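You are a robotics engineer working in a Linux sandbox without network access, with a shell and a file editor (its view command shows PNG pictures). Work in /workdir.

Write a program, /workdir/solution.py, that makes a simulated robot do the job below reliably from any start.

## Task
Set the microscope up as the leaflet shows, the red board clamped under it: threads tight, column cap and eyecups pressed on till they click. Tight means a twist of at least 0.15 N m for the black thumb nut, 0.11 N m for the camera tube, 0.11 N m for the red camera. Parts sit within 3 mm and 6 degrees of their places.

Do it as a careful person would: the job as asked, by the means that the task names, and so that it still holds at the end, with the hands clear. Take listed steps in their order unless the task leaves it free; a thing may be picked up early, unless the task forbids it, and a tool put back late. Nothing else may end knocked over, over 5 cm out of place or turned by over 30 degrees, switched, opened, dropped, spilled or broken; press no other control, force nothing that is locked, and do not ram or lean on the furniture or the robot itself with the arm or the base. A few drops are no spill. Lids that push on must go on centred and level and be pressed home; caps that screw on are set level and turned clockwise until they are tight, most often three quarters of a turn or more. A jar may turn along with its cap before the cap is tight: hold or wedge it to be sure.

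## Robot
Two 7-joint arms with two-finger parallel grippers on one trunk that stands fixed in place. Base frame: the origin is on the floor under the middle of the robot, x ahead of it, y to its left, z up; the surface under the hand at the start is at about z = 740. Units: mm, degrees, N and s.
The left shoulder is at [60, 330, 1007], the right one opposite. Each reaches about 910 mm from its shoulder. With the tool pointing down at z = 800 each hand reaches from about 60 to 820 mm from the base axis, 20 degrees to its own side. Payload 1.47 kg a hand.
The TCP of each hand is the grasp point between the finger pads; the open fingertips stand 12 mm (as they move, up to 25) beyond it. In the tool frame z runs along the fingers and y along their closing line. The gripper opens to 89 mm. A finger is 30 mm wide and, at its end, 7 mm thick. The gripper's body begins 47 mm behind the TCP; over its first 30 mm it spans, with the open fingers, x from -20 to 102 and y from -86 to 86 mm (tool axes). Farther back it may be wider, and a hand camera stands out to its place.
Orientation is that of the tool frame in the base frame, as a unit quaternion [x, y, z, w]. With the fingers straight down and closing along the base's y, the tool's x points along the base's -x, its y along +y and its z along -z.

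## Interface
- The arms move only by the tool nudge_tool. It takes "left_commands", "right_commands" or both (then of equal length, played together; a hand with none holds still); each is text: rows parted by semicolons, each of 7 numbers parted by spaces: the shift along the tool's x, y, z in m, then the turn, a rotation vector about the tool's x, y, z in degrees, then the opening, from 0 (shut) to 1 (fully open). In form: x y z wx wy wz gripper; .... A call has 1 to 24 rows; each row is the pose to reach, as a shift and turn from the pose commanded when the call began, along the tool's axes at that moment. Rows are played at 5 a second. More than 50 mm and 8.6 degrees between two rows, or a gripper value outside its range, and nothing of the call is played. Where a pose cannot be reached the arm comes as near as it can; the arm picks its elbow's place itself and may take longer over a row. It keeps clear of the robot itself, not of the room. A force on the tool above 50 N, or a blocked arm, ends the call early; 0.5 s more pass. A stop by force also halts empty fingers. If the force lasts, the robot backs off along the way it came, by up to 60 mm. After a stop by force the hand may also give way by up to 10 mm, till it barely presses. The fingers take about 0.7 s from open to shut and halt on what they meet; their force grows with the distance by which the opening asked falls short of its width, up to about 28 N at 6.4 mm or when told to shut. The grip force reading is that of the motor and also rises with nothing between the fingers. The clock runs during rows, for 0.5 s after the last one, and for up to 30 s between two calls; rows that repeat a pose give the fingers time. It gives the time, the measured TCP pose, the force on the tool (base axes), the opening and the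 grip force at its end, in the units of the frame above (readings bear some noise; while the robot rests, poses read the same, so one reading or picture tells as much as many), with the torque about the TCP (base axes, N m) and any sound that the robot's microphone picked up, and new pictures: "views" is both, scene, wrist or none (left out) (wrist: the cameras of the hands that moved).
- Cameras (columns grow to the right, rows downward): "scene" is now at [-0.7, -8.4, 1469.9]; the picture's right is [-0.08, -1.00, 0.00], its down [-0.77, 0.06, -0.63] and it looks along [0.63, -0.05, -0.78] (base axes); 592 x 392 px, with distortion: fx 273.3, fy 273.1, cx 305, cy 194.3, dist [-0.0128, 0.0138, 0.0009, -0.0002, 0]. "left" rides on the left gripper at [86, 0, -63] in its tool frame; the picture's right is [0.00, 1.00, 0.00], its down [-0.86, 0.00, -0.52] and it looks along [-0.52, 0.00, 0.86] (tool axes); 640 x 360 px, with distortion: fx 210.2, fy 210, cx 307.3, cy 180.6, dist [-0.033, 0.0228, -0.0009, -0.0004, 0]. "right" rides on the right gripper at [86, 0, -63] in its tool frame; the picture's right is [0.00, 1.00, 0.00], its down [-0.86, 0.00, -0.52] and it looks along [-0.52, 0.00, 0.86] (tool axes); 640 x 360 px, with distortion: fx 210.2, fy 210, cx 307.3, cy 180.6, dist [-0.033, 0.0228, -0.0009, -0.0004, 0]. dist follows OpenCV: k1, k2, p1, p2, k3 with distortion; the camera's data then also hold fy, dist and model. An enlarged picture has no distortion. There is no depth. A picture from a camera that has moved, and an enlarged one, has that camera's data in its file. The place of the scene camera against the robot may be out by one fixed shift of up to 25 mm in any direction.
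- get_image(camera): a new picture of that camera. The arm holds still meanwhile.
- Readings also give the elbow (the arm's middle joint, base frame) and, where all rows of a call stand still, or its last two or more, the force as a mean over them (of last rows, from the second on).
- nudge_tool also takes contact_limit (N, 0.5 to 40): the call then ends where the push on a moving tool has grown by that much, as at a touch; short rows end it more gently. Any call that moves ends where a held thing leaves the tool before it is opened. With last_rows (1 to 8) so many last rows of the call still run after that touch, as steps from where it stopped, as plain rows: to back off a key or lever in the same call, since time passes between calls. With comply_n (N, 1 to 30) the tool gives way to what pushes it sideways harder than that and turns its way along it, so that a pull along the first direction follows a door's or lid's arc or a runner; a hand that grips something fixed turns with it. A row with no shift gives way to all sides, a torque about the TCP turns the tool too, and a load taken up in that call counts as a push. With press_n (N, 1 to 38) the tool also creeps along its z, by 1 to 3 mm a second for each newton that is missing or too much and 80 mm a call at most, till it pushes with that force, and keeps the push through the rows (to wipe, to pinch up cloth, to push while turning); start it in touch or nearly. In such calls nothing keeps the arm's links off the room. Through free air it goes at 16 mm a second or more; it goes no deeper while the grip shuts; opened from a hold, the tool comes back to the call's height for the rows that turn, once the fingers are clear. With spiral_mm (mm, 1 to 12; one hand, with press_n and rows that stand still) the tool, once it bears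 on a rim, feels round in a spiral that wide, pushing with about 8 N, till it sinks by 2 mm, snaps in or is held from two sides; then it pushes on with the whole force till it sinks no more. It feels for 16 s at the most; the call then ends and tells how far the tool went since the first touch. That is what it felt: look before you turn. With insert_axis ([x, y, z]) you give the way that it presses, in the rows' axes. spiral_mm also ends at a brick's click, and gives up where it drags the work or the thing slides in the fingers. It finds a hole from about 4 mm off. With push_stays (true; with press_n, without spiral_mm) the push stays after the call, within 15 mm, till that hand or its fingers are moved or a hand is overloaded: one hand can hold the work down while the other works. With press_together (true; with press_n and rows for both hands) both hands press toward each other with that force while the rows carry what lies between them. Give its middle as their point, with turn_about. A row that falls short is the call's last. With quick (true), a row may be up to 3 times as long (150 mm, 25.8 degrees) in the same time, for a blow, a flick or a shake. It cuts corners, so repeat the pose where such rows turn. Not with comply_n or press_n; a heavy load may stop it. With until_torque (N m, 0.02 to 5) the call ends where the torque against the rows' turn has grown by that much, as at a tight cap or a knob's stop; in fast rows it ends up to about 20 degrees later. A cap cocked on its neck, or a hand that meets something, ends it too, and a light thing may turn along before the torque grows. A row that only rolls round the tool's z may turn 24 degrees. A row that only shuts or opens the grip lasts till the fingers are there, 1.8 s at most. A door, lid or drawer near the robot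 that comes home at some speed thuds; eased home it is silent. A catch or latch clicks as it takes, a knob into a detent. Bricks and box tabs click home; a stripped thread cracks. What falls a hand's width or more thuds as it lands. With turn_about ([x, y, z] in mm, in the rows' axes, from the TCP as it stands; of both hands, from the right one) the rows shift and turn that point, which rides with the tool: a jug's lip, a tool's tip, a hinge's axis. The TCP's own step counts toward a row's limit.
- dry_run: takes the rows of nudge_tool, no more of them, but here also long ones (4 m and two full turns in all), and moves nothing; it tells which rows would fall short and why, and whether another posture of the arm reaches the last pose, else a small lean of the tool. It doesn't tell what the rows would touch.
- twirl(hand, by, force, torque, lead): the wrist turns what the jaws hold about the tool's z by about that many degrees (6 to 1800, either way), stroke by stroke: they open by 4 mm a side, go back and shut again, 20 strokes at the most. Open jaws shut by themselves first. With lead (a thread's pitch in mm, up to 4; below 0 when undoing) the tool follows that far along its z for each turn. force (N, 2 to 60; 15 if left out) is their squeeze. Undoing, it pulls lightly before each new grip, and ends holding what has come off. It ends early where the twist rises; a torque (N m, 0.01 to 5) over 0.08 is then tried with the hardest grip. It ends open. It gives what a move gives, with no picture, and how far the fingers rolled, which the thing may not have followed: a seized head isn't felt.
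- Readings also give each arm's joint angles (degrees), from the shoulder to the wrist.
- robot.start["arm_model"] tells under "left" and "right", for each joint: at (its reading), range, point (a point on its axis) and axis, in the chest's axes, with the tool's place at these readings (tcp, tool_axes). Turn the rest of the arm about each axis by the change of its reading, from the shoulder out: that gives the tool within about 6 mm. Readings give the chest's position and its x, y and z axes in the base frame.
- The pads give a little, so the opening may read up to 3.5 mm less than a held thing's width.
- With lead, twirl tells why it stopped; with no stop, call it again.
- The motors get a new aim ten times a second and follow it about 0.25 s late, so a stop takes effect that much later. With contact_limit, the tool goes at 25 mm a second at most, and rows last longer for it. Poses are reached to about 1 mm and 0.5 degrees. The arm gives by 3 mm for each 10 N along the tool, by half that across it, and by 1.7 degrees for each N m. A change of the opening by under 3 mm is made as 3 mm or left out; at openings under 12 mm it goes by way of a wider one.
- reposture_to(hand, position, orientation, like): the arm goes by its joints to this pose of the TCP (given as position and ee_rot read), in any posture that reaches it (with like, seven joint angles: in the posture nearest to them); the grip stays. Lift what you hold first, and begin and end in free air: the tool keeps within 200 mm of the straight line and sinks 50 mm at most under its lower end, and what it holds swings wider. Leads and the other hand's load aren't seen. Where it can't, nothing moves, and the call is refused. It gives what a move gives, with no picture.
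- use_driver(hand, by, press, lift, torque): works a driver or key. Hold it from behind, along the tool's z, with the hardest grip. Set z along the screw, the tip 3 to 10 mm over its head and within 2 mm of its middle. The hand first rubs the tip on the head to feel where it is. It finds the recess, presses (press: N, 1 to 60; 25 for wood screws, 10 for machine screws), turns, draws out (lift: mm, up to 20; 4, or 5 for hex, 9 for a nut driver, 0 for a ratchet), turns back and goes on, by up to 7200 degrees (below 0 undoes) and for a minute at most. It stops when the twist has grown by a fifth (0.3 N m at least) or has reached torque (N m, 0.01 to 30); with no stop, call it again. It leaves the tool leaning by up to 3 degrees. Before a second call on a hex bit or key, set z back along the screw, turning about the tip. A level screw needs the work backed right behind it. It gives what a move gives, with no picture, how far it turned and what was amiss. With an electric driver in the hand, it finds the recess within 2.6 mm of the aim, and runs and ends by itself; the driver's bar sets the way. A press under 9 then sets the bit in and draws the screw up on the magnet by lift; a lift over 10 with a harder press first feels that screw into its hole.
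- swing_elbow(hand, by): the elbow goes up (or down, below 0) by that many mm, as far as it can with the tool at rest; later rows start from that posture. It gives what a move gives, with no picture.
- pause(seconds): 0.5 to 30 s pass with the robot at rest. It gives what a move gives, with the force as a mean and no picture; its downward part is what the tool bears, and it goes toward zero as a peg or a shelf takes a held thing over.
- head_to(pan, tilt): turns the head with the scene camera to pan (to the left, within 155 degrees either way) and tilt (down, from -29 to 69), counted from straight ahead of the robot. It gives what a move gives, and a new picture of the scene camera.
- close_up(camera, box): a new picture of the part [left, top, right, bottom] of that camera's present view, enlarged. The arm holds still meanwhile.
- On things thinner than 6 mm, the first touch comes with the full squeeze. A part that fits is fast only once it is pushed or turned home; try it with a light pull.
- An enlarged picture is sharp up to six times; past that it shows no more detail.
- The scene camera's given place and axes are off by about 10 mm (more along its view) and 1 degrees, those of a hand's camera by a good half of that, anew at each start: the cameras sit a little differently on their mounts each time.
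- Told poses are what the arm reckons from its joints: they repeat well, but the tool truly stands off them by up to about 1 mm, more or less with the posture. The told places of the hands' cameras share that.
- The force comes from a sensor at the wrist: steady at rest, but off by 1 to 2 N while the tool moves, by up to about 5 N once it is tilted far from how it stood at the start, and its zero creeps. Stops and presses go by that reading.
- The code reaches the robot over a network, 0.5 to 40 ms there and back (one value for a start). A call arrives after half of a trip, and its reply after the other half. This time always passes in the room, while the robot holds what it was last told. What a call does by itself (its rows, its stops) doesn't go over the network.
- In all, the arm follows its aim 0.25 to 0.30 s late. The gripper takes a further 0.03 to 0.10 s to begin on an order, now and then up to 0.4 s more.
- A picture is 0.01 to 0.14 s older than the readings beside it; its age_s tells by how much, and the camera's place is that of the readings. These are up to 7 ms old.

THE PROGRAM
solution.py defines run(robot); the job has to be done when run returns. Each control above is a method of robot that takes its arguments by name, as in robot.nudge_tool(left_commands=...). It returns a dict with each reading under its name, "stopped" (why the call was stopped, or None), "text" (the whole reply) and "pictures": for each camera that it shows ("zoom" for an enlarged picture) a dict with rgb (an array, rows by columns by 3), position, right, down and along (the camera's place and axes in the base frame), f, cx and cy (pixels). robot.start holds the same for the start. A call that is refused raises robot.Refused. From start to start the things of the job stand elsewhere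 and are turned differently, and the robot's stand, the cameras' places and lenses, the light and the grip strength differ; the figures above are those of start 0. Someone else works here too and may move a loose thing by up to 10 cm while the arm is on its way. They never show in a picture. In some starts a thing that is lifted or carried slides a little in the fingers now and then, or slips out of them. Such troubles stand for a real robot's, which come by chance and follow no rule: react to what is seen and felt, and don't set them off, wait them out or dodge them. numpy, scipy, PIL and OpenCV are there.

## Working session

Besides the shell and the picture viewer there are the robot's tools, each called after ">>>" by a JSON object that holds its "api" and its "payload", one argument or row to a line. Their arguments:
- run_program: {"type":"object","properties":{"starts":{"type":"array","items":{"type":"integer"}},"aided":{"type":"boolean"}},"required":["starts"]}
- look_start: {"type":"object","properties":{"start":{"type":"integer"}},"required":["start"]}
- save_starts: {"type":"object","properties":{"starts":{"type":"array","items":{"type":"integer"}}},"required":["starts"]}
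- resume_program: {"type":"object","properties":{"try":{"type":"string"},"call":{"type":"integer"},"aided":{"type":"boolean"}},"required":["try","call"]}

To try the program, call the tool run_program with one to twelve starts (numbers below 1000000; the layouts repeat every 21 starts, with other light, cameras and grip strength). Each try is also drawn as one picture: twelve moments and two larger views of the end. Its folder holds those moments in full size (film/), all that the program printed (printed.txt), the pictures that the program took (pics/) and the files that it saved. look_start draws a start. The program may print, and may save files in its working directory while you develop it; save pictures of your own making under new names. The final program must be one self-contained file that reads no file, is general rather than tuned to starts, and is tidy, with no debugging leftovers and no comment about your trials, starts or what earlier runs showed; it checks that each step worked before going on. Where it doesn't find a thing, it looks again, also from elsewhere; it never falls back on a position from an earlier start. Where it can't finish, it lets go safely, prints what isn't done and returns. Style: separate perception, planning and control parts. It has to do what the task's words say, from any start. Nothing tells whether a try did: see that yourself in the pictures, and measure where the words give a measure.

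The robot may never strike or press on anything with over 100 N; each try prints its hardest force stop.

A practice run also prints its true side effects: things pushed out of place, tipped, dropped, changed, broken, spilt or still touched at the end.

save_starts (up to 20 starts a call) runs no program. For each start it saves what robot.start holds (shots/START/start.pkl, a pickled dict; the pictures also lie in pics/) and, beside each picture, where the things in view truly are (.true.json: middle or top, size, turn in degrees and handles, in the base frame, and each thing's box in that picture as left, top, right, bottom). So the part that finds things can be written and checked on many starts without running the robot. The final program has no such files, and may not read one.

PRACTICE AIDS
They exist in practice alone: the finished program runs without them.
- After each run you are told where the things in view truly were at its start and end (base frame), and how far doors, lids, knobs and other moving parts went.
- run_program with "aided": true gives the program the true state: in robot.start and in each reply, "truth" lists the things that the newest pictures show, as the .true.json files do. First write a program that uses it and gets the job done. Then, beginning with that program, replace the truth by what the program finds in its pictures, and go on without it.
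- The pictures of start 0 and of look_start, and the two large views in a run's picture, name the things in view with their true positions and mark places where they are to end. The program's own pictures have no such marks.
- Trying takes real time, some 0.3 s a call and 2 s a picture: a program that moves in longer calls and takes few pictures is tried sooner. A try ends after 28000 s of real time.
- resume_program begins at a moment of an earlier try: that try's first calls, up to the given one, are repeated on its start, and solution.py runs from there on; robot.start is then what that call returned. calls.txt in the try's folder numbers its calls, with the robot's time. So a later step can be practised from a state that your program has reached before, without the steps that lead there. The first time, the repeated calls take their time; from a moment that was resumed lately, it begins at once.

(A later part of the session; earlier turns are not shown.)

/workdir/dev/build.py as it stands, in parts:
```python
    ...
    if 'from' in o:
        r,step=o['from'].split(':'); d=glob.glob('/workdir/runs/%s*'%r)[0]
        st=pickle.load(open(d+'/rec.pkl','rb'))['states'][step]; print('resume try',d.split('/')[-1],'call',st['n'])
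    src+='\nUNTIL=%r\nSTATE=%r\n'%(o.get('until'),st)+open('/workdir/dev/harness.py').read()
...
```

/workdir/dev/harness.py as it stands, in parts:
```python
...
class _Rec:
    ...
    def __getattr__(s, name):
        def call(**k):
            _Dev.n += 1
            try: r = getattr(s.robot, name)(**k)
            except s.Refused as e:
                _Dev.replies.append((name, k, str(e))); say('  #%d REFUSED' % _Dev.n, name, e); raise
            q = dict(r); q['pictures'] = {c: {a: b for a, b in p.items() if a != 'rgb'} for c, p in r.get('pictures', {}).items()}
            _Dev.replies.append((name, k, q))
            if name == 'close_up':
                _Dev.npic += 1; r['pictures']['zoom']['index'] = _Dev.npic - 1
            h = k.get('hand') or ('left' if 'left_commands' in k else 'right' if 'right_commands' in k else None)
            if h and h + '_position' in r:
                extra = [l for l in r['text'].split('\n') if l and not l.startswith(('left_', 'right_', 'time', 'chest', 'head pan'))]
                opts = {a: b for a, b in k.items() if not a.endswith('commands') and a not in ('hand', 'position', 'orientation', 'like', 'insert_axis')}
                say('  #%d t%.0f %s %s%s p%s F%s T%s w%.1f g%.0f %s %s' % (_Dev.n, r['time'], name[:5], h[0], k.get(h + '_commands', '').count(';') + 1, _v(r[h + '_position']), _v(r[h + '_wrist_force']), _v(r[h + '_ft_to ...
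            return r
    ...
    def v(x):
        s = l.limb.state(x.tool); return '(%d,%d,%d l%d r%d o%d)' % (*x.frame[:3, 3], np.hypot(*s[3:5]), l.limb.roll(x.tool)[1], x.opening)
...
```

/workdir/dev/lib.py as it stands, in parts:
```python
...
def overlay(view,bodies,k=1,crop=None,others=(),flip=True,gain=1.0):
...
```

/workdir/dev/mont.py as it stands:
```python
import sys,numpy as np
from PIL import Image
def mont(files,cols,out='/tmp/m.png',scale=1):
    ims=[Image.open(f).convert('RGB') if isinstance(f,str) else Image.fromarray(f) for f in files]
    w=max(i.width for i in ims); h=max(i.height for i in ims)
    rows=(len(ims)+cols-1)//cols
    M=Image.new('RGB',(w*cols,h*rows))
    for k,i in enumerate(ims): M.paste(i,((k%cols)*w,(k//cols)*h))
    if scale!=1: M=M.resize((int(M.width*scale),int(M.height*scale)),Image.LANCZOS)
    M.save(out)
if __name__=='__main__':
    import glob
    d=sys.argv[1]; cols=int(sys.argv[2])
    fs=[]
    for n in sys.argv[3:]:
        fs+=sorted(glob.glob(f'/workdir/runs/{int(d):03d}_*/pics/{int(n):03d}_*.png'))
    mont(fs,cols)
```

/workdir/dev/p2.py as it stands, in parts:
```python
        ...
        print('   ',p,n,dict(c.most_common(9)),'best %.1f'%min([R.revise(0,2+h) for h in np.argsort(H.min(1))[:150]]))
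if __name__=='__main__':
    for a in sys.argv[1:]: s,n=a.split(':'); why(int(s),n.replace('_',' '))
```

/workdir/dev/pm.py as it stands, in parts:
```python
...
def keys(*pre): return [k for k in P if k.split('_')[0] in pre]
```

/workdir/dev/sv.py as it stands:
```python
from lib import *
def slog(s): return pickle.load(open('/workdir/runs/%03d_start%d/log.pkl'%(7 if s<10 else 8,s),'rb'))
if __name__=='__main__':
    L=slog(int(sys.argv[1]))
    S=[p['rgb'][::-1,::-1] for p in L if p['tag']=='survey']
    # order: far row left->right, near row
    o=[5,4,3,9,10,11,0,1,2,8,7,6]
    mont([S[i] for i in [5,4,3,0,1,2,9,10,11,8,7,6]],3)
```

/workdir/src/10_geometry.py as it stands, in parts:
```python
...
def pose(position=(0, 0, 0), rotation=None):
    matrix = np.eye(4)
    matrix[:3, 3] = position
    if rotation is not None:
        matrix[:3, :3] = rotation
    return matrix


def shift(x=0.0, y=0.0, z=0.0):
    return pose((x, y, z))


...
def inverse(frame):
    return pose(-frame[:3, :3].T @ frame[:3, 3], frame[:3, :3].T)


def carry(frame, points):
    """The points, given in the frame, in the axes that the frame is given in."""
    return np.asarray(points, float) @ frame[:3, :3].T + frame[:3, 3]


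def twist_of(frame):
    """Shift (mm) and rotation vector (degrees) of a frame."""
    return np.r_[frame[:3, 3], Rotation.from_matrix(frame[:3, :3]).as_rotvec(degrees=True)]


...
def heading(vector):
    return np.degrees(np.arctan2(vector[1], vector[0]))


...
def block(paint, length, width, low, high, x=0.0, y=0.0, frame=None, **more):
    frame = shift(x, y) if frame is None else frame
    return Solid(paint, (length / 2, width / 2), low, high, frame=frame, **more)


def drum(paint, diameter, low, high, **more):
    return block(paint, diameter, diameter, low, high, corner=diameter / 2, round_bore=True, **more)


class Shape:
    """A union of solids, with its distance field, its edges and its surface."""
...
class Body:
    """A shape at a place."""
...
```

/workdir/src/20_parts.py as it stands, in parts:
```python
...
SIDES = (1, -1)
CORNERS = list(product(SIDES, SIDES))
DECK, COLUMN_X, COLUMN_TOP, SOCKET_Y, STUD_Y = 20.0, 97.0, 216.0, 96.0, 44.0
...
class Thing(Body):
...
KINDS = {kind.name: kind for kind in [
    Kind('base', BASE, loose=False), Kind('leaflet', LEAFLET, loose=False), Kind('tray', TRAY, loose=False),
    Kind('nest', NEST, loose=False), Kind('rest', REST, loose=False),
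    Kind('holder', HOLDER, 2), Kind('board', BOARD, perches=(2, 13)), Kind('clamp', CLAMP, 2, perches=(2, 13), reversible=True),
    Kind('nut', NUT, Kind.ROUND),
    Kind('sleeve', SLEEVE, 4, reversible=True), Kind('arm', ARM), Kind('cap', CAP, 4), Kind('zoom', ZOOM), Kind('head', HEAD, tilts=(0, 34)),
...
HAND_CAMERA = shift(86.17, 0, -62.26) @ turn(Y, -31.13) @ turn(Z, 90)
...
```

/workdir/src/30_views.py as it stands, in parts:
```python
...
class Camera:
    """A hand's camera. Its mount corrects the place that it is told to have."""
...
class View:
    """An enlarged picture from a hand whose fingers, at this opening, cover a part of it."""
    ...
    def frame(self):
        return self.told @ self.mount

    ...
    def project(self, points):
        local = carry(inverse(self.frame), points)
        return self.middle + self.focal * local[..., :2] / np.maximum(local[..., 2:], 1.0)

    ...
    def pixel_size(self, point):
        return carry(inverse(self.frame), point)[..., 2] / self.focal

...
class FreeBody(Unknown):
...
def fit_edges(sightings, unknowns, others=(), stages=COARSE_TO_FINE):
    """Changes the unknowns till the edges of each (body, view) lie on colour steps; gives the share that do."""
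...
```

```bash
cd /workdir; sed -n '/survey/,$p' runs/012_start0/log.txt | cut -c1-420; ls runs/012_start0 runs/012_start0/pics | head -70
```

```text
 survey 43s 24 leaflet(927 -304 870) t0; base(637 -91 849) t0; rest(688 296 748) t0; tray(516 -391 747) t0; nest(569 138 752) t0; arm(772 368 773) t5; zoom(819 142 794) t0; head(458 146 784) t35; holder(656 -308 757) t0; sleeve(465 261 794) t0; camera(745 -554 761) t1; board(553 -296 754) t1; tube(795 -363 754) t91; cap(426 -234 748) t2; lamp(700 -416 786) t1; eyepiece(463 371 764) t1; lamp(782 -248 786) t0; eyecup(5
 mounts ['(-1.90 1.71 -1.09 -0.36 0.57 0.39)', '(4.24 -3.16 12.50 0.05 -0.15 -0.80)']
== holder  call 36  real 100s
 plan 0.5s right w52 g0/0.2 (656,-307,740 l0 r93 o66)>(601,-91,759 l0 r113 o59)
  #37 t81 nudge r11 p(655.6 -309.1 907.6) F(0.0 0.2 0.3) T(-0.03 -0.02 0.02) w88.8 g0  right joints allow a turn about the tool's z of: [260.0, -120.0]
 refit holder True (656.7 -306.7 757.0) tilt 0.0 d (0.4 1.1 0.0) a0.5 q(0.76 0.74) shot 12
  #39 t82 nudge r3 p(656.6 -306.0 831.5) F(0.3 0.3 0.2) T(-0.04 0.04 0.01) w65.9 g0  right joints allow a turn about the tool's z of: [260.0, -120.0]
 refit holder True (656.8 -306.5 758.5) tilt 0.0 d (0.1 0.1 1.5) a0.0 q(0.67 0.66) shot 13
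  #41 t83 nudge r2 p(656.9 -307.0 798.5) F(0.3 0.2 -0.1) T(-0.03 0.03 0.01) w65.9 g0  right joints allow a turn about the tool's z of: [290.0, -120.0]
  #42 t86 nudge r10 p(657.2 -306.8 768.4) F(0.1 0.0 0.4) T(0.00 0.01 0.01) w65.9 g0 {'contact_limit': 6} right joints allow a turn about the tool's z of: [290.0, -120.0]
  #43 t87 nudge r1 p(657.2 -306.8 768.5) F(0.8 0.1 0.4) T(0.03 0.05 0.00) w52.1 g28  right joints allow a turn about the tool's z of: [290.0, -120.0]
  #44 t89 nudge r4 p(656.5 -307.3 808.5) F(0.1 0.2 -2.4) T(-0.04 0.01 0.01) w52.1 g28  right joints allow a turn about the tool's z of: [290.0, -120.0]
  #45 t94 nudge r16 p(601.9 -91.0 815.5) F(0.4 0.1 -2.4) T(-0.01 0.04 0.01) w52.1 g28  right joints allow a turn about the tool's z of: [270.0, -140.0]
 held True (-0.2 0.6 -0.3 0.1 0.1 0.0) q(0.68) shot 14
 stand True (1.0 1.8 1.2 0.3 0.1 -0.1) base (602.8 -89.4 740.7 0.3 0.0 -0.0) q(0.75) shot 16
  #49 t95 nudge r2 p(602.1 -89.3 797.0) F(0.5 0.0 -2.2) T(0.00 0.05 0.01) w52.1 g27  right joints allow a turn about the tool's z of: [270.0, -140.0]
  #50 t98 nudge r11 p(602.8 -90.0 788.7) F(0.3 -0.1 -1.9) T(0.03 0.06 0.02) w52.1 g28 {'contact_limit': 5} right joints allow a turn about the tool's z of: [270.0, -140.0] | stopped in row 11 (right hand): the force on the tool changed by as much as was asked; the commanded pose now lies on the row's line, as far along as the tool got
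 lower left 1.3
  #51 t99 nudge r1 p(602.9 -89.9 788.8) F(0.4 -0.1 -2.3) T(0.01 0.05 0.02) w52.1 g28  right joints allow a turn about the tool's z of: [270.0, -140.0]
  #52 t100 nudge r1 p(603.0 -89.8 789.1) F(0.3 0.1 0.1) T(0.00 0.03 0.01) w58.4 g0  right joints allow a turn about the tool's z of: [270.0, -140.0]
  #53 t101 nudge r5 p(602.8 -89.7 849.0) F(0.0 -0.3 -0.4) T(0.03 -0.03 0.00) w58.4 g0  right joints allow a turn about the tool's z of: [240.0, -140.0]
 check (np.float64(1.0281961048966664), np.float64(0.3105951847604795)) felt (0.6 -0.3 1.4 -0.2 -0.0 0.0) seen (-0.0 0.0 1.0 -0.1 0.2 0.2) q(0.68) shot 17
  #55 t106 nudge r14 p(299.0 -480.1 1059.2) F(0.0 -0.1 0.1) T(0.01 -0.01 0.00) w58.4 g0  right joints allow a turn about the tool's z of: [300.0, -110.0]
  #56 t106 repos r1 p(299.4 -479.6 1059.0) F(-0.2 0.1 0.2) T(-0.02 -0.04 0.01) w58.4 g0  
== board  call 56  real 150s
 plan 0.2s right w34 g0/0.0 (552,-296,752 l0 r94 o48)>(602,-89,776 l0 r113 o41)
  #57 t109 nudge r9 p(551.6 -295.3 915.9) F(0.3 0.0 0.2) T(0.02 0.03 0.01) w88.4 g0  right joints allow a turn about the tool's z of: [250.0, -130.0]
 refit board True (552.7 -294.4 755.8) tilt 0.0 d (0.1 1.7 1.8) a0.6 q(0.89 0.89) shot 18
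  #59 t111 nudge r3 p(553.3 -294.4 842.4) F(0.2 0.1 0.3) T(-0.02 0.00 0.02) w48.3 g0  right joints allow a turn about the tool's z of: [260.0, -130.0]
 refit board True (552.8 -294.5 755.8) tilt 0.0 d (0.1 -0.0 -0.0) a0.0 q(0.90 0.90) shot 19
  #61 t112 nudge r2 p(552.0 -294.1 806.5) F(0.3 0.1 0.5) T(0.00 0.03 0.01) w48.3 g0  right joints allow a turn about the tool's z of: [260.0, -130.0]
  #62 t114 nudge r10 p(552.9 -294.7 776.9) F(0.3 0.1 0.2) T(-0.02 0.05 0.00) w48.3 g0 {'contact_limit': 6} right joints allow a turn about the tool's z of: [300.0, -130.0]
  #63 t115 nudge r1 p(553.0 -295.0 777.1) F(0.1 0.0 0.3) T(0.01 0.01 0.01) w34.0 g28  right joints allow a turn about the tool's z of: [300.0, -130.0]
  #64 t117 nudge r4 p(552.1 -294.6 816.7) F(0.3 -0.2 0.2) T(0.02 0.04 0.00) w34.0 g28  right joints allow a turn about the tool's z of: [260.0, -130.0]
  #65 t120 nudge r12 p(604.5 -89.5 826.4) F(-0.2 0.0 0.2) T(0.01 -0.05 0.02) w34.0 g28  right joints allow a turn about the tool's z of: [240.0, -140.0]
 held True (-0.4 0.2 -0.7 0.0 0.2 -0.3) q(0.89) shot 20
 stand True (0.1 0.2 0.5 0.1 0.1 -0.1) base (602.8 -89.2 741.1 0.5 0.2 -0.1) q(0.72 0.74) shot 22
  #69 t122 nudge r2 p(603.4 -89.9 807.6) F(0.0 0.0 -0.1) T(0.02 -0.02 -0.01) w34.0 g28  right joints allow a turn about the tool's z of: [270.0, -140.0]
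  #70 t124 nudge r9 p(603.5 -90.0 800.1) F(0.0 -0.2 0.9) T(-0.01 0.01 0.01) w34.0 g28 {'contact_limit': 5} right joints allow a turn about the tool's z of: [270.0, -140.0] | stopped in row 9 (right hand): the force on the tool changed by as much as was asked; the commanded pose now lies on the row's line, as far along as the tool got
 lower left 0.8
  #71 t125 nudge r1 p(603.5 -90.0 800.1) F(0.0 0.0 0.4) T(-0.01 0.00 0.01) w34.0 g28  right joints allow a turn about the tool's z of: [270.0, -140.0]
  #72 t126 nudge r1 p(603.5 -90.0 800.1) F(0.1 0.1 0.2) T(-0.02 0.01 0.01) w40.7 g0  right joints allow a turn about the tool's z of: [270.0, -140.0]
  #73 t128 nudge r5 p(603.7 -89.8 860.0) F(0.1 -0.1 0.2) T(0.01 0.00 0.01) w40.7 g0  right joints allow a turn about the tool's z of: [240.0, -140.0]
 check (np.float64(1.7831234637042506), np.float64(0.23099665193250615)) felt (0.5 -0.4 0.8 -0.0 0.1 -0.2) seen (0.1 0.1 1.8 -0.2 -0.1 0.1) q(0.86) shot 23
  #75 t132 nudge r14 p(300.2 -480.5 1060.0) F(-0.1 0.4 0.4) T(-0.07 0.00 0.01) w40.7 g0  right joints allow a turn about the tool's z of: [300.0, -110.0]
  #76 t133 repos r1 p(300.5 -480.3 1060.0) F(0.2 0.1 0.1) T(-0.02 0.02 0.01) w40.7 g0  
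== left clamp  call 76  real 178s
 plan 0.7s right w34 g0/0.2 (553,-376,752 l5 r172 o48)>(602,-45,776 l0 r27 o41)
  #77 t138 nudge r18 p(538.0 -380.9 921.8) F(0.2 -0.2 0.3) T(0.00 0.03 0.00) w88.8 g0  right joints allow a turn about the tool's z of: [220.0, -160.0]
 refit clamp True (553.7 -373.9 756.3) tilt 0.0 d (1.0 2.6 -0.3) a5.5 q(0.86 0.86) shot 24
  #79 t139 nudge r3 p(553.5 -373.6 846.9) F(0.2 0.1 0.1) T(-0.01 0.02 0.01) w48.7 g0  right joints allow a turn about the tool's z of: [220.0, -160.0]
 refit clamp True (554.2 -374.2 757.9) tilt 0.0 d (0.4 -0.3 1.7) a0.0 q(0.75 0.74) shot 25
  #81 t140 nudge r2 p(553.9 -373.8 813.9) F(-0.1 -0.1 0.3) T(0.01 -0.02 0.01) w48.7 g0  right joints allow a turn about the tool's z of: [220.0, -160.0]
  #82 t143 nudge r10 p(554.3 -373.6 783.4) F(-0.1 0.2 0.3) T(-0.02 -0.02 0.02) w48.7 g0 {'contact_limit': 6} right joints allow a turn about the tool's z of: [220.0, -160.0]
  #83 t144 nudge r1 p(554.1 -374.0 784.6) F(-0.1 -0.3 2.0) T(0.01 0.01 0.01) w0.0 g22  right joints allow a turn about the tool's z of: [220.0, -160.0]
Traceback (most recent call last):
  File "solution.py", line 2004, in run
    try: _run(rec)
         ~~~~^^^^^
  File "solution.py", line 1890, in run
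    job.do(step)
    ~~~~~~^^^^^^
  File "solution.py", line 1947, in new
    _Dev.qs = []; return f(old, *a, **k)
                         ~^^^^^^^^^^^^^^
  File "solution.py", line 1992, in _
    return old(s, step)
  File "solution.py", line 1878, in do
    self.pick(leg, thing)
    ~~~~~~~~~^^^^^^^^^^^^
  File "solution.py", line 1795, in pick
    raise Trouble('the fingers did not get hold of it')
<run_path>.Trouble: the fingers did not get hold of it

runs/012_start0:
calls.txt
film
film.png
log.txt
pics
printed.txt
rec.pkl
solution.py

runs/012_start0/pics:
000_left.json
000_left.png
000_right.json
000_right.png
000_scene.json
000_scene.png
008_zoom.json
008_zoom.png
009_zoom.json
009_zoom.png
010_zoom.json
010_zoom.png
012_zoom.json
012_zoom.png
015_zoom.json
015_zoom.png
017_zoom.json
017_zoom.png
019_zoom.json
019_zoom.png
022_zoom.json
022_zoom.png
027_zoom.json
027_zoom.png
028_zoom.json
028_zoom.png
029_zoom.json
029_zoom.png
031_zoom.json
031_zoom.png
033_zoom.json
033_zoom.png
036_zoom.json
036_zoom.png
038_zoom.json
038_zoom.png
040_zoom.json
040_zoom.png
046_zoom.json
046_zoom.png
048_zoom.json
048_zoom.png
056_zoom.json
056_zoom.png
057_zoom.json
057_zoom.png
058_zoom.json
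058_zoom.png
065_zoom.json
065_zoom.png
070_zoom.json
070_zoom.png
072_zoom.json
072_zoom.png
080_zoom.json
080_zoom.png
081_zoom.json
081_zoom.png
082_zoom.json
```

```bash
cd /workdir/dev; cat > sh.py <<'E'
"""sh.py RUN shot... [raw] [gN] : overlays of logged fits"""
from lib import *
from PIL import Image
def rundir(r): return sorted(glob.glob('/workdir/runs/%s*'%r))[0]
def rec(r): return pickle.load(open(rundir(r)+'/rec.pkl','rb'))
def zooms(r): return sorted(glob.glob(rundir(r)+'/pics/*_zoom.png'),key=lambda f:int(f.split('/')[-1].split('_')[0]))
def view_of_shot(r,R,s):
    Zs=zooms(r); n=sum(x[0]=='close_up' for x in R['replies'])
    p=dict(s['meta'][0]); p['rgb']=np.array(Image.open(Zs[len(Zs)-n+s['index']]).convert('RGB'))
    c=Camera(p); c.mount[:]=s['mount']; return View(p,c,s['meta'][1])
if __name__=='__main__':
    r=sys.argv[1]; R=rec(r); ims=[]; g=1.3
    for a in sys.argv[2:]:
        if a[0]=='g': g=float(a[1:])
    for a in sys.argv[2:]:
        if not a[0].isdigit(): continue
        s=R['shots'][int(a.rstrip('r'))]; v=view_of_shot(r,R,s); T=[Thing(KINDS[n],f) for n,f in s['things']]; O=[Thing(KINDS[n],f) for n,f in s['others']]
        im=overlay(v,[] if a[-1]=='r' else T,others=O,gain=g); cv2.putText(im,'%s %s #%d'%(a,s['tag'],s['n']),(4,14),0,.5,(255,255,0),1); ims.append(im)
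    mont(ims,min(len(ims),3 if len(ims)!=4 else 2))
E
sed -i "s/if l and not l.startswith(('left_', 'right_', 'time', 'chest', 'head pan'))/if l and not l.startswith(('left_', 'right_', 'time', 'chest', 'head pan')) and 'joints allow' not in l/; s/' | '.join(extra)\[:330\]/' | '.join(extra).replace('the force on the tool changed by as much as was asked; the commanded pose now lies on the row\\\\'s line, as far along as the tool got', 'TOUCH')[:400]/" harness.py
export OMP_NUM_THREADS=1; python3 sh.py 012 13 14 15 16 17 20 23 24 25; python3 - <<'E'
import pickle
R=pickle.load(open('/workdir/runs/012_start0/rec.pkl','rb'))
print(R['replies'][-1][2].keys())
E
```

```text
dict_keys(['stopped', 'text', 'time', 'left_position', 'left_ee_rot', 'left_wrist_force', 'left_mean force', 'left_ft_torque', 'left_grip_width', 'left_grip_force', 'left_joint angles', 'left_elbow', 'right_position', 'right_ee_rot', 'right_wrist_force', 'right_mean force', 'right_ft_torque', 'right_grip_width', 'right_grip_force', 'right_joint angles', 'right_elbow', "right joints allow a turn about the tool's z of", 'chest position', 'chest axes', 'head pan, tilt', 'pictures'])
```

View /tmp/m.png

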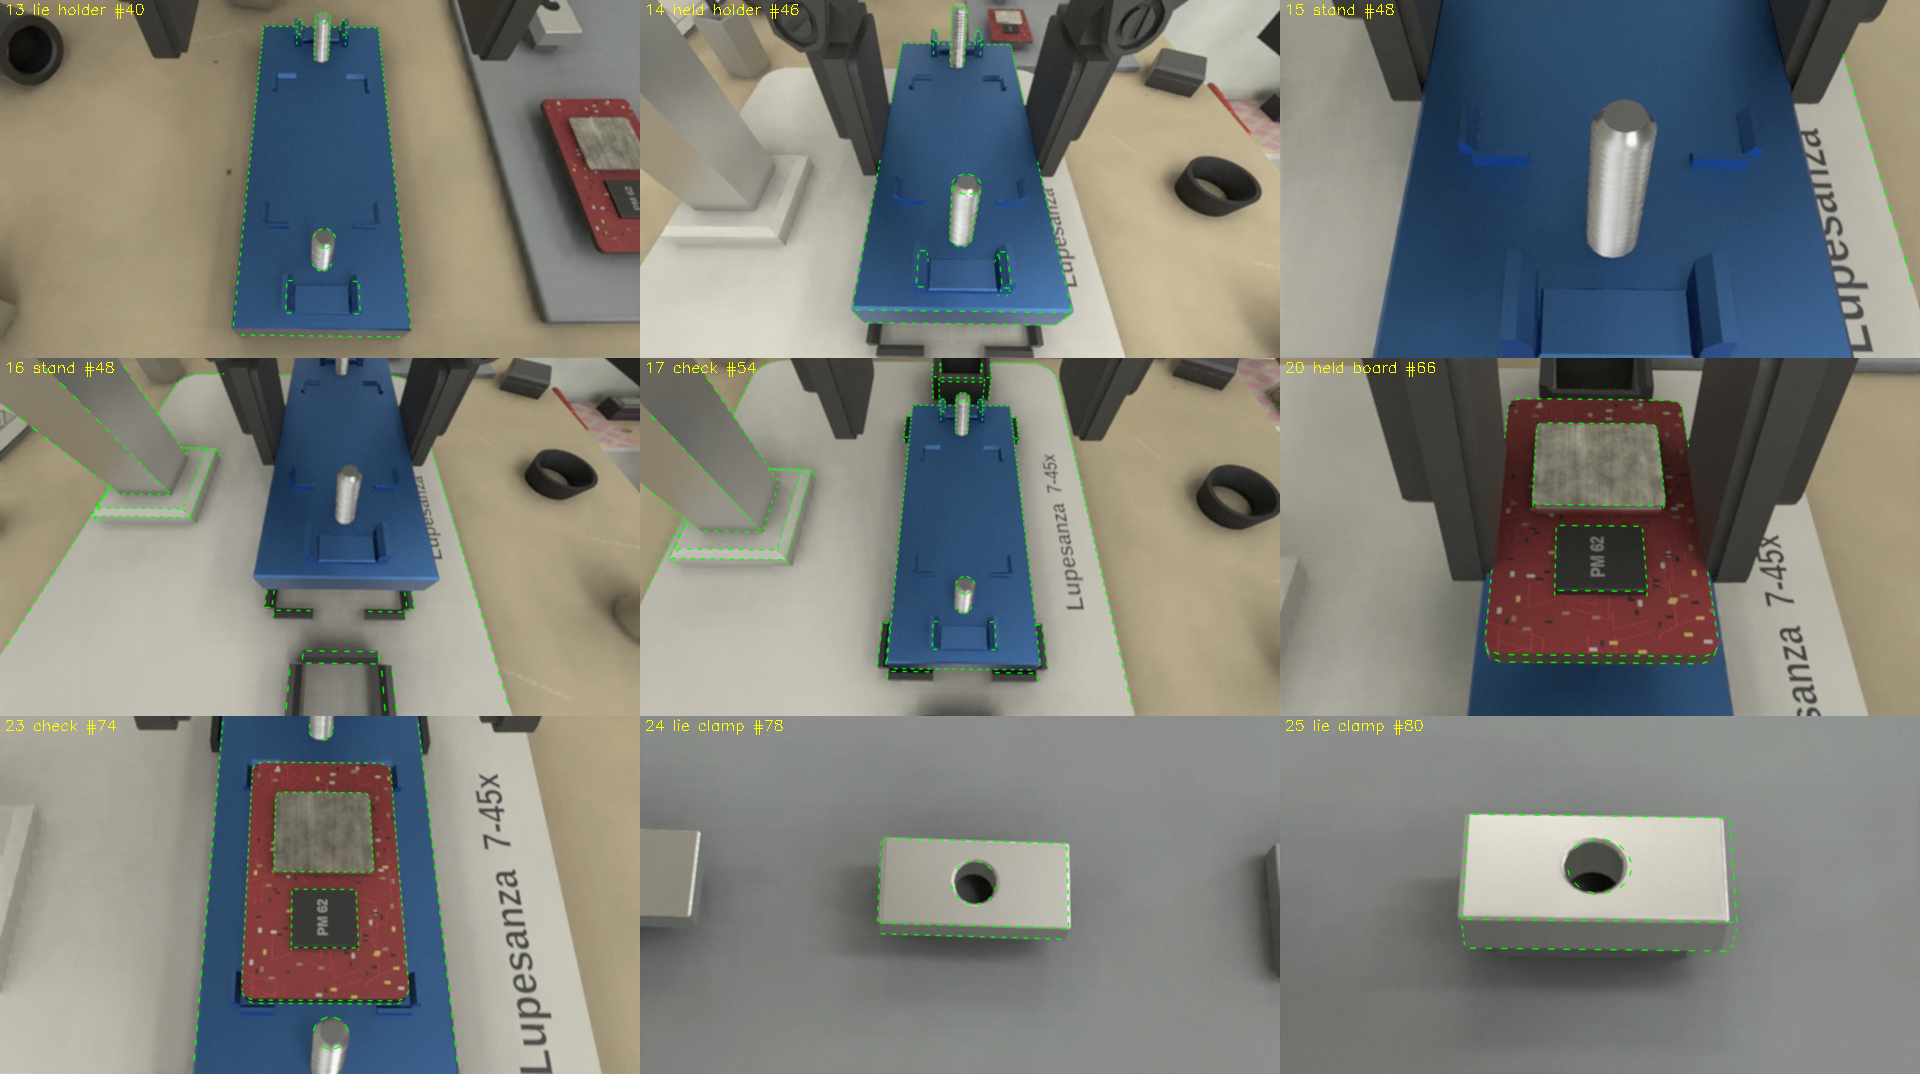

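```bash
cd /workdir/dev; export OMP_NUM_THREADS=1; cat > t.py <<'E'
from sh import *
R=rec('012'); last=None
for i,(n,k,q) in enumerate(R['replies']):
    if n=='close_up':
        p=q['pictures']['zoom']; h=k['camera']; ax=np.array([p['right'],p['down'],p['along']]).T
        T=pose(p['position'],Rotation.from_matrix(ax).as_matrix())@inverse(HAND_CAMERA)
        F=pose(last[h+'_position'],Rotation.from_quat(last[h+'_ee_rot']).as_matrix())
        print(i+1,p['age_s'],twist_of(inverse(F)@T), q.get('time'),last['time'],q.get(h+'_position'))
    else: last=q
print(q['text'][:300], p['right'])
# single-view fits
for a in (12,13,18,19,24,25):
    s=R['shots'][a]; v=view_of_shot('012',R,s); t=Thing(KINDS[s['things'][0][0]],s['things'][0][1])
    q=fit_edges([(t,v)],[FreeBody([t],(3,3,3,.01,.01,3))]); print(a,t.centre,q)
    t.frame[2,3]={'holder':740,'board':753,'clamp':753}[t.kind.name]
    q=fit_edges([(t,v)],[FreeBody([t],(3,3,.01,.01,.01,3))]); print('   ',t.centre,q)
E
python3 t.py
```

```text
6 0.019 [ 0.19 -0.91  0.09 -0.01 -0.04  0.07] None 17.4 None
7 0.026 [ 0.17 -0.96  0.06 -0.03 -0.06  0.05] None 17.4 None
8 0.032 [ 0.24 -0.81  0.13 -0.04 -0.08  0.02] None 17.4 None
10 0.046 [ 0.15 -0.36  0.11  0.04  0.06  0.01] None 19.4 None
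12 0.041 [ 0.44 -0.45 -0.3   0.1   0.06  0.03] None 22.1 None
14 0.015 [ 0.45 -0.56 -0.04  0.12 -0.04  0.04] None 23.7 None
16 0.023 [ 0.38 -0.02 -0.76 -0.05 -0.   -0.08] None 25.6 None
18 0.04 [ 0.5  -0.11  0.21 -0.01  0.15  0.07] None 27.4 None
22 0.046 [-0.59 -0.6   0.27  0.11  0.07  0.09] None 34.4 None
23 0.02 [-0.71 -0.65  0.24  0.12  0.06  0.11] None 34.4 None
24 0.016 [-0.62 -0.79  0.22  0.13  0.04  0.13] None 34.4 None
26 0.034 [-0.53 -0.2  -0.08  0.08  0.04  0.04] None 36.4 None
28 0.041 [-0.44  0.14  0.27 -0.04 -0.02 -0.02] None 38.2 None
30 0.015 [-0.45  0.02  0.82  0.07  0.11 -0.05] None 39.8 None
32 0.016 [-0.46 -0.26  0.48  0.1   0.01  0.03] None 42.0 None
34 0.024 [-0.89 -0.71  0.32  0.07  0.06  0.13] None 44.0 None
38 0.044 [-0.29  0.62  0.43  0.08 -0.04 -0.04] None 80.6 None
40 0.031 [-0.58  0.48  0.34 -0.04 -0.03  0.03] None 82.1 None
46 0.026 [-0.36  0.76  0.49  0.03 -0.04 -0.01] None 93.8 None
47 0.016 [-0.64  0.59  0.72  0.03 -0.02 -0.03] None 93.8 None
48 0.023 [-0.63  0.59  0.73  0.02 -0.01 -0.02] None 93.8 None
54 0.04 [-0.64  0.49  0.34  0.13 -0.04  0.02] None 101.3 None
58 0.013 [-0.41  0.59  0.2   0.08 -0.02  0.07] None 109.3 None
60 0.044 [-0.02  0.62  0.43  0.06 -0.12  0.04] None 110.7 None
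66 0.015 [-0.37  0.31  0.2   0.04  0.01  0.06] None 120.5 None
67 0.028 [-0.47  0.14  0.2   0.02  0.01  0.06] None 120.5 None
68 0.045 [-0.57  0.26  0.   -0.01  0.01  0.07] None 120.5 None
74 0.021 [-0.67  0.6   0.01  0.1  -0.07  0.03] None 127.6 None
78 0.046 [ 0.62 -0.39  0.19 -0.08  0.01  0.  ] None 137.6 None
80 0.033 [ 0.81  0.43 -0.01  0.02 -0.11  0.11] None 139.0 None
time: 144.3
left_position: [300.3, 479.8, 1060.5]
left_ee_rot: [-0.501, 0.866, 0.0, -0.001]
left_wrist_force: [-0.2, 0.1, 0.0]
left_mean force: [-0.09, -0.09, 0.1]
left_ft_torque: [-0.01, -0.03, 0.0]
left_grip_width: 88.8
left_grip_force: 0.0
left_joint angles: [-133.3, 66.6, 138.7, 130.9, -38.8, 10 [ 0. -1. -0.]
12 [ 656.7  -306.7   756.92] 0.735413900847924
    [ 656.7  -306.69  757.  ] 0.7353234044293462
13 [ 656.94 -306.43  758.75] 0.7311227503723491
    [ 656.92 -306.7   757.  ] 0.4451268969672119
18 [ 552.71 -294.41  755.89] 0.8900570905954067
    [ 552.69 -294.75  755.  ] 0.8626764477868856
19 [ 552.85 -294.44  755.78] 0.9324342468373691
    [ 552.82 -294.84  755.  ] 0.8849814544550537
24 [ 553.68 -373.9   756.07] 0.8555771300387068
    [ 553.93 -373.64  757.  ] 0.9150231499286672
25 [ 553.4  -374.87  756.7 ] 0.860938262585142
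    [ 553.58 -374.88  757.  ] 0.8562535735271133
```

```bash
cd /workdir/dev; export OMP_NUM_THREADS=1; cat > t.py <<'E'
from sh import *
from sv import slog
def tool(p):
    ax=np.array([p['right'],p['down'],p['along']]).T
    return pose(p['position'],Rotation.from_matrix(ax).as_matrix())@inverse(HAND_CAMERA)
for s in (0,1,2,3):
    print(s)
    for p in slog(s):
        if p['cam']!='right': continue
        h=p['cam']; st=p['state']; F=pose(st[h+'_position'],Rotation.from_quat(st[h+'_ee_rot']).as_matrix()); T=tool(p)
        print('  ',F[:3,3],T[:3,3]-F[:3,3],Rotation.from_matrix(T[:3,:3]@F[:3,:3].T).as_rotvec(degrees=True))
R=rec('012')
for i,(n,k,q) in enumerate(R['replies']):
    if n=='close_up':
        p=q['pictures']['zoom']; h=k['camera']; T=tool(p)
        F=pose(last[h+'_position'],Rotation.from_quat(last[h+'_ee_rot']).as_matrix())
        if h=='right': print(i+1,F[:3,3],int(heading(F[:3,1])-90),T[:3,3]-F[:3,3],Rotation.from_matrix(T[:3,:3]@F[:3,:3].T).as_rotvec(degrees=True),np.round(last[h+'_joint angles']).astype(int))
    else: last=q
print(list(p['right']),list(p['position']), q.keys()); print(R['replies'][37][2]['text'])
for s in (0,1,2):
    st=pickle.load(open('/workdir/shots/%d/start.pkl'%s,'rb'))
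    for h in ('left','right'): print(tool(st['pictures'][h])[:3,3]-st[h+'_position'])
E
python3 t.py
```

```text
0
   [ 515.  -561.3 1049. ] [ 0.83 -0.36 -0.26] [-0.03  0.02 -0.08]
   [ 515.  -561.3 1049. ] [ 0.73 -0.34 -0.25] [-0.03  0.01 -0.07]
   [ 515.  -561.3 1049. ] [ 0.83 -0.34 -0.26] [-0.03  0.02 -0.07]
   [ 516.7 -339.9 1050.4] [ 0.36 -0.52 -0.25] [-0.08  0.08 -0.03]
   [ 516.4 -120.  1050.2] [ 0.58 -0.32 -0.45] [ 0.04  0.11 -0.09]
   [ 690.4 -120.6 1050.1] [ 0.37 -0.27 -0.51] [-0.02  0.06  0.06]
   [ 689.7 -339.6 1050. ] [ 0.94 -0.62 -0.39] [ 0.05  0.1  -0.07]
   [ 688.9 -549.7 1049.2] [ 0.71 -0.42 -0.51] [-0.13  0.01  0.02]
1
   [ 516.5 -560.2 1049.6] [-0.11  0.24 -1.27] [ 0.01 -0.04 -0.04]
   [ 516.5 -560.2 1049.6] [-0.34  0.24 -1.21] [ 0.01 -0.02 -0.05]
   [ 516.5 -560.2 1049.6] [-0.38  0.12 -1.27] [ 0.03  0.02 -0.07]
   [ 515.6 -340.1 1049.6] [ 0.34  0.66 -1.38] [ 0.06 -0.02 -0.  ]
   [ 516.3 -119.7 1050.2] [-0.01  0.21 -1.07] [ 0.02 -0.16 -0.03]
   [ 689.2 -119.3 1051.5] [-0.2   0.38 -1.16] [-0.07  0.01 -0.08]
   [ 691.3 -341.4 1049.6] [-0.5   0.29 -1.49] [ 0.04  0.03 -0.13]
   [ 688.  -552.3 1048.2] [-0.09  0.7  -1.25] [ 0.12  0.02 -0.11]
2
   [ 515.5 -560.4 1049.3] [-0.87 -0.35  0.08] [-0.08  0.04 -0.04]
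   [ 515.5 -560.4 1049.3] [-0.87 -0.34  0.08] [-0.08  0.04 -0.04]
   [ 515.5 -560.4 1049.3] [-0.87 -0.24  0.08] [-0.08  0.04 -0.04]
   [ 516.8 -340.2 1050. ] [-0.88  0.16  0.04] [-0.11  0.02 -0.02]
   [ 516.5 -120.8 1050.3] [-0.82  0.1  -0.42] [-0.12  0.06 -0.  ]
   [ 688.8 -118.1 1051.4] [-0.68  0.21 -0.03] [-0.15  0.12 -0.04]
   [ 690.8 -339.1 1050.4] [-1.2   0.26 -0.25] [-0.04  0.13 -0.06]
   [ 689.5 -549.8 1050.2] [-0.87  0.42 -0.36] [-0.05  0.1  -0.07]
3
   [ 516.5 -560.4 1050.7] [ 0.84 -0.02 -0.6 ] [ 0.06 -0.09 -0.04]
   [ 516.5 -560.4 1050.7] [ 0.76 -0.16 -0.58] [ 0.05 -0.1  -0.06]
   [ 516.5 -560.4 1050.7] [ 0.76 -0.27 -0.57] [ 0.05 -0.11 -0.06]
   [ 516.2 -340.  1049.6] [ 1.16 -0.12 -0.17] [ 0.1  -0.11  0.01]
   [ 516.6 -120.1 1050.8] [ 0.69 -0.31 -0.42] [0.08 0.05 0.09]
   [ 690.1 -120.6 1050.1] [ 0.89  0.25 -0.33] [-0.05 -0.08  0.09]
   [ 690.3 -337.6 1049.7] [ 1.02 -0.2  -0.35] [ 0.03 -0.11 -0.05]
   [ 689.9 -551.2 1049.1] [ 0.49 -0.67 -0.42] [ 0.07 -0.09 -0.11]
22 [ 516.9 -559.7 1049.8] 0 [ 0.59 -0.6  -0.27] [-0.11  0.07 -0.09] [ -89   60  108   91  -58  105 -169]
23 [ 516.9 -559.7 1049.8] 0 [ 0.71 -0.65 -0.25] [-0.12  0.06 -0.11] [ -89   60  108   91  -58  105 -169]
24 [ 516.9 -559.7 1049.8] 0 [ 0.62 -0.79 -0.22] [-0.13  0.04 -0.13] [ -89   60  108   91  -58  105 -169]
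26 [ 516.4 -339.6 1049.3] 0 [ 0.53 -0.2   0.08] [-0.08  0.04 -0.04] [ -78   53  112  104  -49   98 -143]
28 [ 516.7 -121.4 1049.5] 0 [ 0.44  0.14 -0.27] [ 0.04 -0.02  0.02] [ -45   43   98   95  -43   93 -125]
30 [ 683.9 -119.6 1049.9] 0 [ 0.6   0.02 -0.72] [-0.07  0.11  0.04] [ -18   51   78   62  -58   90 -138]
32 [ 685.2 -339.9 1049.8] 0 [ 0.55 -0.25 -0.38] [-0.09  0.01 -0.05] [ -51   50   87   76  -55   86 -153]
34 [ 685.4 -558.9 1050. ] 0 [ 0.93 -0.7  -0.14] [-0.04  0.06 -0.14] [ -58   63   95   58  -70   97 -176]
38 [ 655.6 -309.1  907.6] -91 [ 0.62 -0.3  -0.43] [-0.04  0.08  0.04] [-44  45  64  88 -41  72 -62]
40 [ 656.6 -306.   831.5] -91 [ 0.47 -0.59 -0.34] [-0.03 -0.04 -0.03] [-41  50  58  92 -46  65 -60]
46 [601.9 -91.  815.5] -90 [ 0.77 -0.36 -0.49] [-0.04  0.03  0.01] [-20  50  57  94 -46  62 -39]
47 [601.9 -91.  815.5] -90 [ 0.59 -0.63 -0.72] [-0.02  0.03  0.03] [-20  50  57  94 -46  62 -39]
48 [601.9 -91.  815.5] -90 [ 0.59 -0.63 -0.73] [-0.01  0.02  0.02] [-20  50  57  94 -46  62 -39]
54 [602.8 -89.7 849. ] -90 [ 0.5  -0.64 -0.34] [-0.04  0.13 -0.02] [-20  48  59  93 -44  66 -40]
58 [ 551.6 -295.3  915.9] -90 [ 0.59 -0.42 -0.19] [-0.02  0.07 -0.07] [-66  26  78 116 -30  61 -64]
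60 [ 553.3 -294.4  842.4] -89 [ 0.62 -0.02 -0.43] [-0.12  0.05 -0.04] [-57  32  66 119 -37  53 -60]
66 [604.5 -89.5 826.4] -89 [ 0.31 -0.37 -0.2 ] [ 0.01  0.04 -0.06] [-17  47  54  93 -42  62 -42]
67 [604.5 -89.5 826.4] -89 [ 0.14 -0.47 -0.2 ] [ 0.01  0.02 -0.06] [-17  47  54  93 -42  62 -42]
68 [604.5 -89.5 826.4] -89 [ 0.26 -0.57 -0.  ] [ 0.01 -0.01 -0.07] [-17  47  54  93 -42  62 -42]
74 [603.7 -89.8 860. ] -90 [ 0.59 -0.67 -0.02] [-0.07  0.1  -0.03] [-18  45  56  92 -39  66 -42]
78 [ 538.  -380.9  921.8] -179 [ 0.62  0.41 -0.12] [-0.08 -0.01 -0.01] [-116   -5  108  124    9   50  -14]
80 [ 553.5 -373.6  846.9] -179 [ 0.81 -0.43  0.01] [ 0.02  0.11 -0.11] [-130  -26  121  119   29   50  -26]
[np.float64(0.0041), np.float64(-1.0), np.float64(-0.0004)] [np.float64(640.6), np.float64(-373.7), np.float64(909.0)] dict_keys(['stopped', 'text', 'time', 'left_position', 'left_ee_rot', 'left_wrist_force', 'left_mean force', 'left_ft_torque', 'left_grip_width', 'left_grip_force', 'left_joint angles', 'left_elbow', 'right_position', 'right_ee_rot', 'right_wrist_force', 'right_mean force', 'right_ft_torque', 'right_grip_width', 'right_grip_force', 'right_joint angles', 'right_elbow', "right joints allow a turn about the tool's z of", 'chest position', 'chest axes', 'head pan, tilt', 'pictures'])
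2.22 times; it has an f, cx and cy of its own
[-0.12 -0.68  0.11]
[ 0.75 -0.43 -0.45]
[ 0.59 -0.89 -0.03]
[-0.06  0.36 -1.16]
[-0.02  0.06  0.21]
[-0.81  0.09 -0.27]
```

```bash
cd /workdir/dev; export OMP_NUM_THREADS=1; cat > t.py <<'E'
from sh import *
R=rec('012'); ims=[]
def crop(a,p,r,extra=()):
    s=R['shots'][a]; v=view_of_shot('012',R,s); T=[Thing(KINDS[n],f) for n,f in s['things']]
    H=[t for t in T if t.kind.name=='holder'][0]
    k=4; im=overlay(v,[Body(Shape(list(extra),2),H.frame)] if extra else [],k=k,flip=False,gain=1.7); c=v.project(carry(H.frame,p))*k; h=r/v.pixel_size(carry(H.frame,p))*k
    sc=320/h; ims.append(cv2.warpAffine(im,np.array([[sc,0,320-sc*c[0]],[0,sc,240-sc*c[1]]]),(640,480))[::-1,::-1].copy())
for a in (14,23):
  for y in (45,-45): crop(a,(0,y,12),32)
crop(17,(0,45,12),32);crop(17,(0,-45,12),32)
mont(ims,3)
E
python3 t.py
```

```text
(no output)
```

View /tmp/m.png

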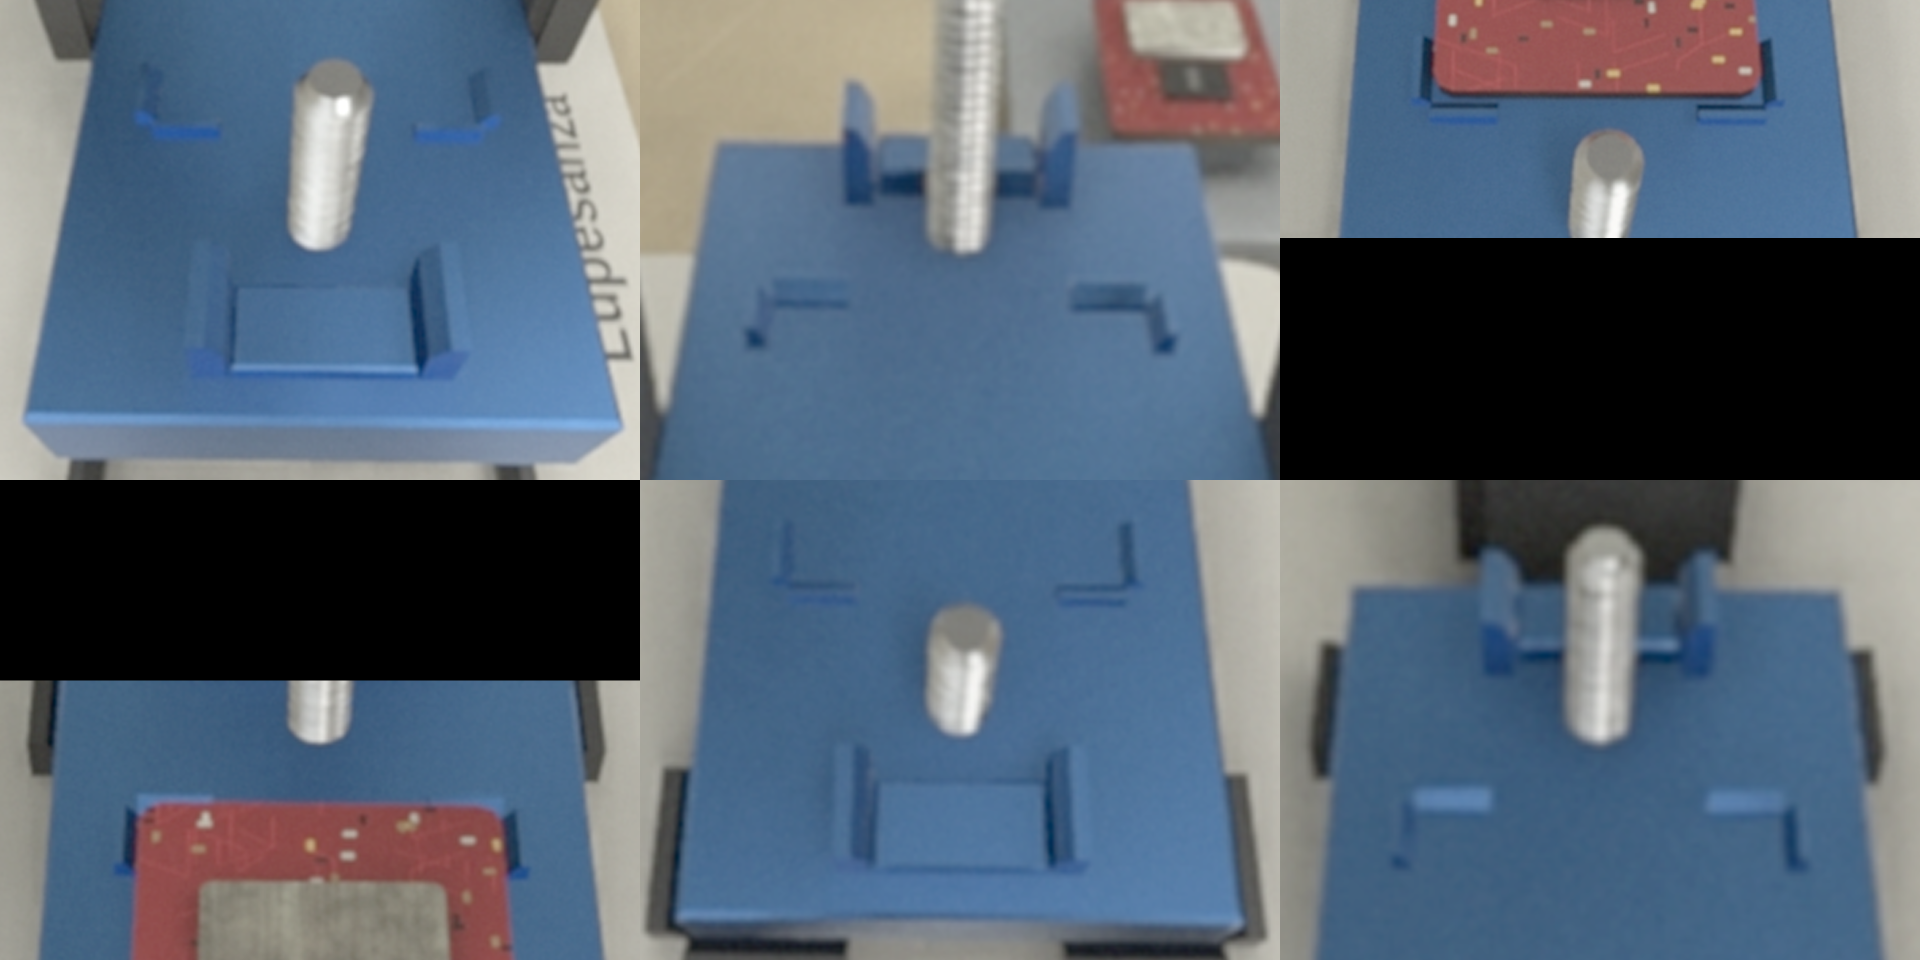

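```bash
cd /workdir/dev; export OMP_NUM_THREADS=1; cat > t.py <<'E'
from sh import *
R=rec('012')
def H(t,top=34.6,g=6.6,L=128,W=52):
    return Shape([block('blue',W,L,0,t,fillet=.5),*(drum('metal',6,t,top,y=STUD_Y*a,fillet=1) for a in SIDES),*(block('blue',2,9,t,t+g,x=9.5*a,y=56*b) for a,b in CORNERS)],2)
def f0(a): return [f for n,f in R['shots'][a]['things'] if n=='holder'][0]
V={a:view_of_shot('012',R,R['shots'][a]) for a in range(24)}
for name,ids in (('survey',range(6,12)),('12',[12]),('13',[13]),('14',[14]),('17',[17])):
  for t in (11,12,13,14,15):
    b=Body(H(t),f0(ids[0])@shift(z=12-t))
    q=fit_edges([(b,V[a]) for a in ids],[FreeBody([b],(3,3,3,.1,.1,3))]); print(name,t,'q%.2f'%q,b.frame[:3,3],'top %.1f'%(b.frame[2,3]+t))
E
python3 t.py
```

```text
survey 11 q0.62 [ 656.62 -307.66  740.67] top 751.7
survey 12 q0.60 [ 656.6  -307.69  739.96] top 752.0
survey 13 q0.56 [ 656.51 -307.66  739.22] top 752.2
survey 14 q0.52 [ 656.43 -307.58  738.26] top 752.3
survey 15 q0.49 [ 656.41 -307.53  737.09] top 752.1
12 11 q0.75 [ 656.69 -306.62  741.06] top 752.1
12 12 q0.75 [ 656.69 -306.7   739.96] top 752.0
12 13 q0.75 [ 656.69 -306.78  738.88] top 751.9
12 14 q0.74 [ 656.69 -306.85  737.93] top 751.9
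12 15 q0.72 [ 656.69 -306.93  736.85] top 751.8
13 11 q0.74 [ 656.95 -306.31  742.87] top 753.9
13 12 q0.75 [ 656.94 -306.43  741.8 ] top 753.8
13 13 q0.76 [ 656.93 -306.57  740.72] top 753.7
13 14 q0.76 [ 656.92 -306.7   739.7 ] top 753.7
13 15 q0.75 [ 656.92 -306.83  738.62] top 753.6
14 11 q0.67 [602.52 -90.7  789.91] top 800.9
14 12 q0.69 [602.51 -90.8  788.89] top 800.9
14 13 q0.69 [602.51 -90.89 787.87] top 800.9
14 14 q0.63 [602.5  -90.93 786.89] top 800.9
14 15 q0.60 [602.52 -90.82 785.88] top 800.9
17 11 q0.68 [602.8  -89.35 762.87] top 773.9
17 12 q0.68 [602.79 -89.48 761.78] top 773.8
17 13 q0.70 [602.78 -89.6  760.72] top 773.7
17 14 q0.69 [602.77 -89.73 759.72] top 773.7
17 15 q0.67 [602.77 -89.81 758.65] top 773.7
```

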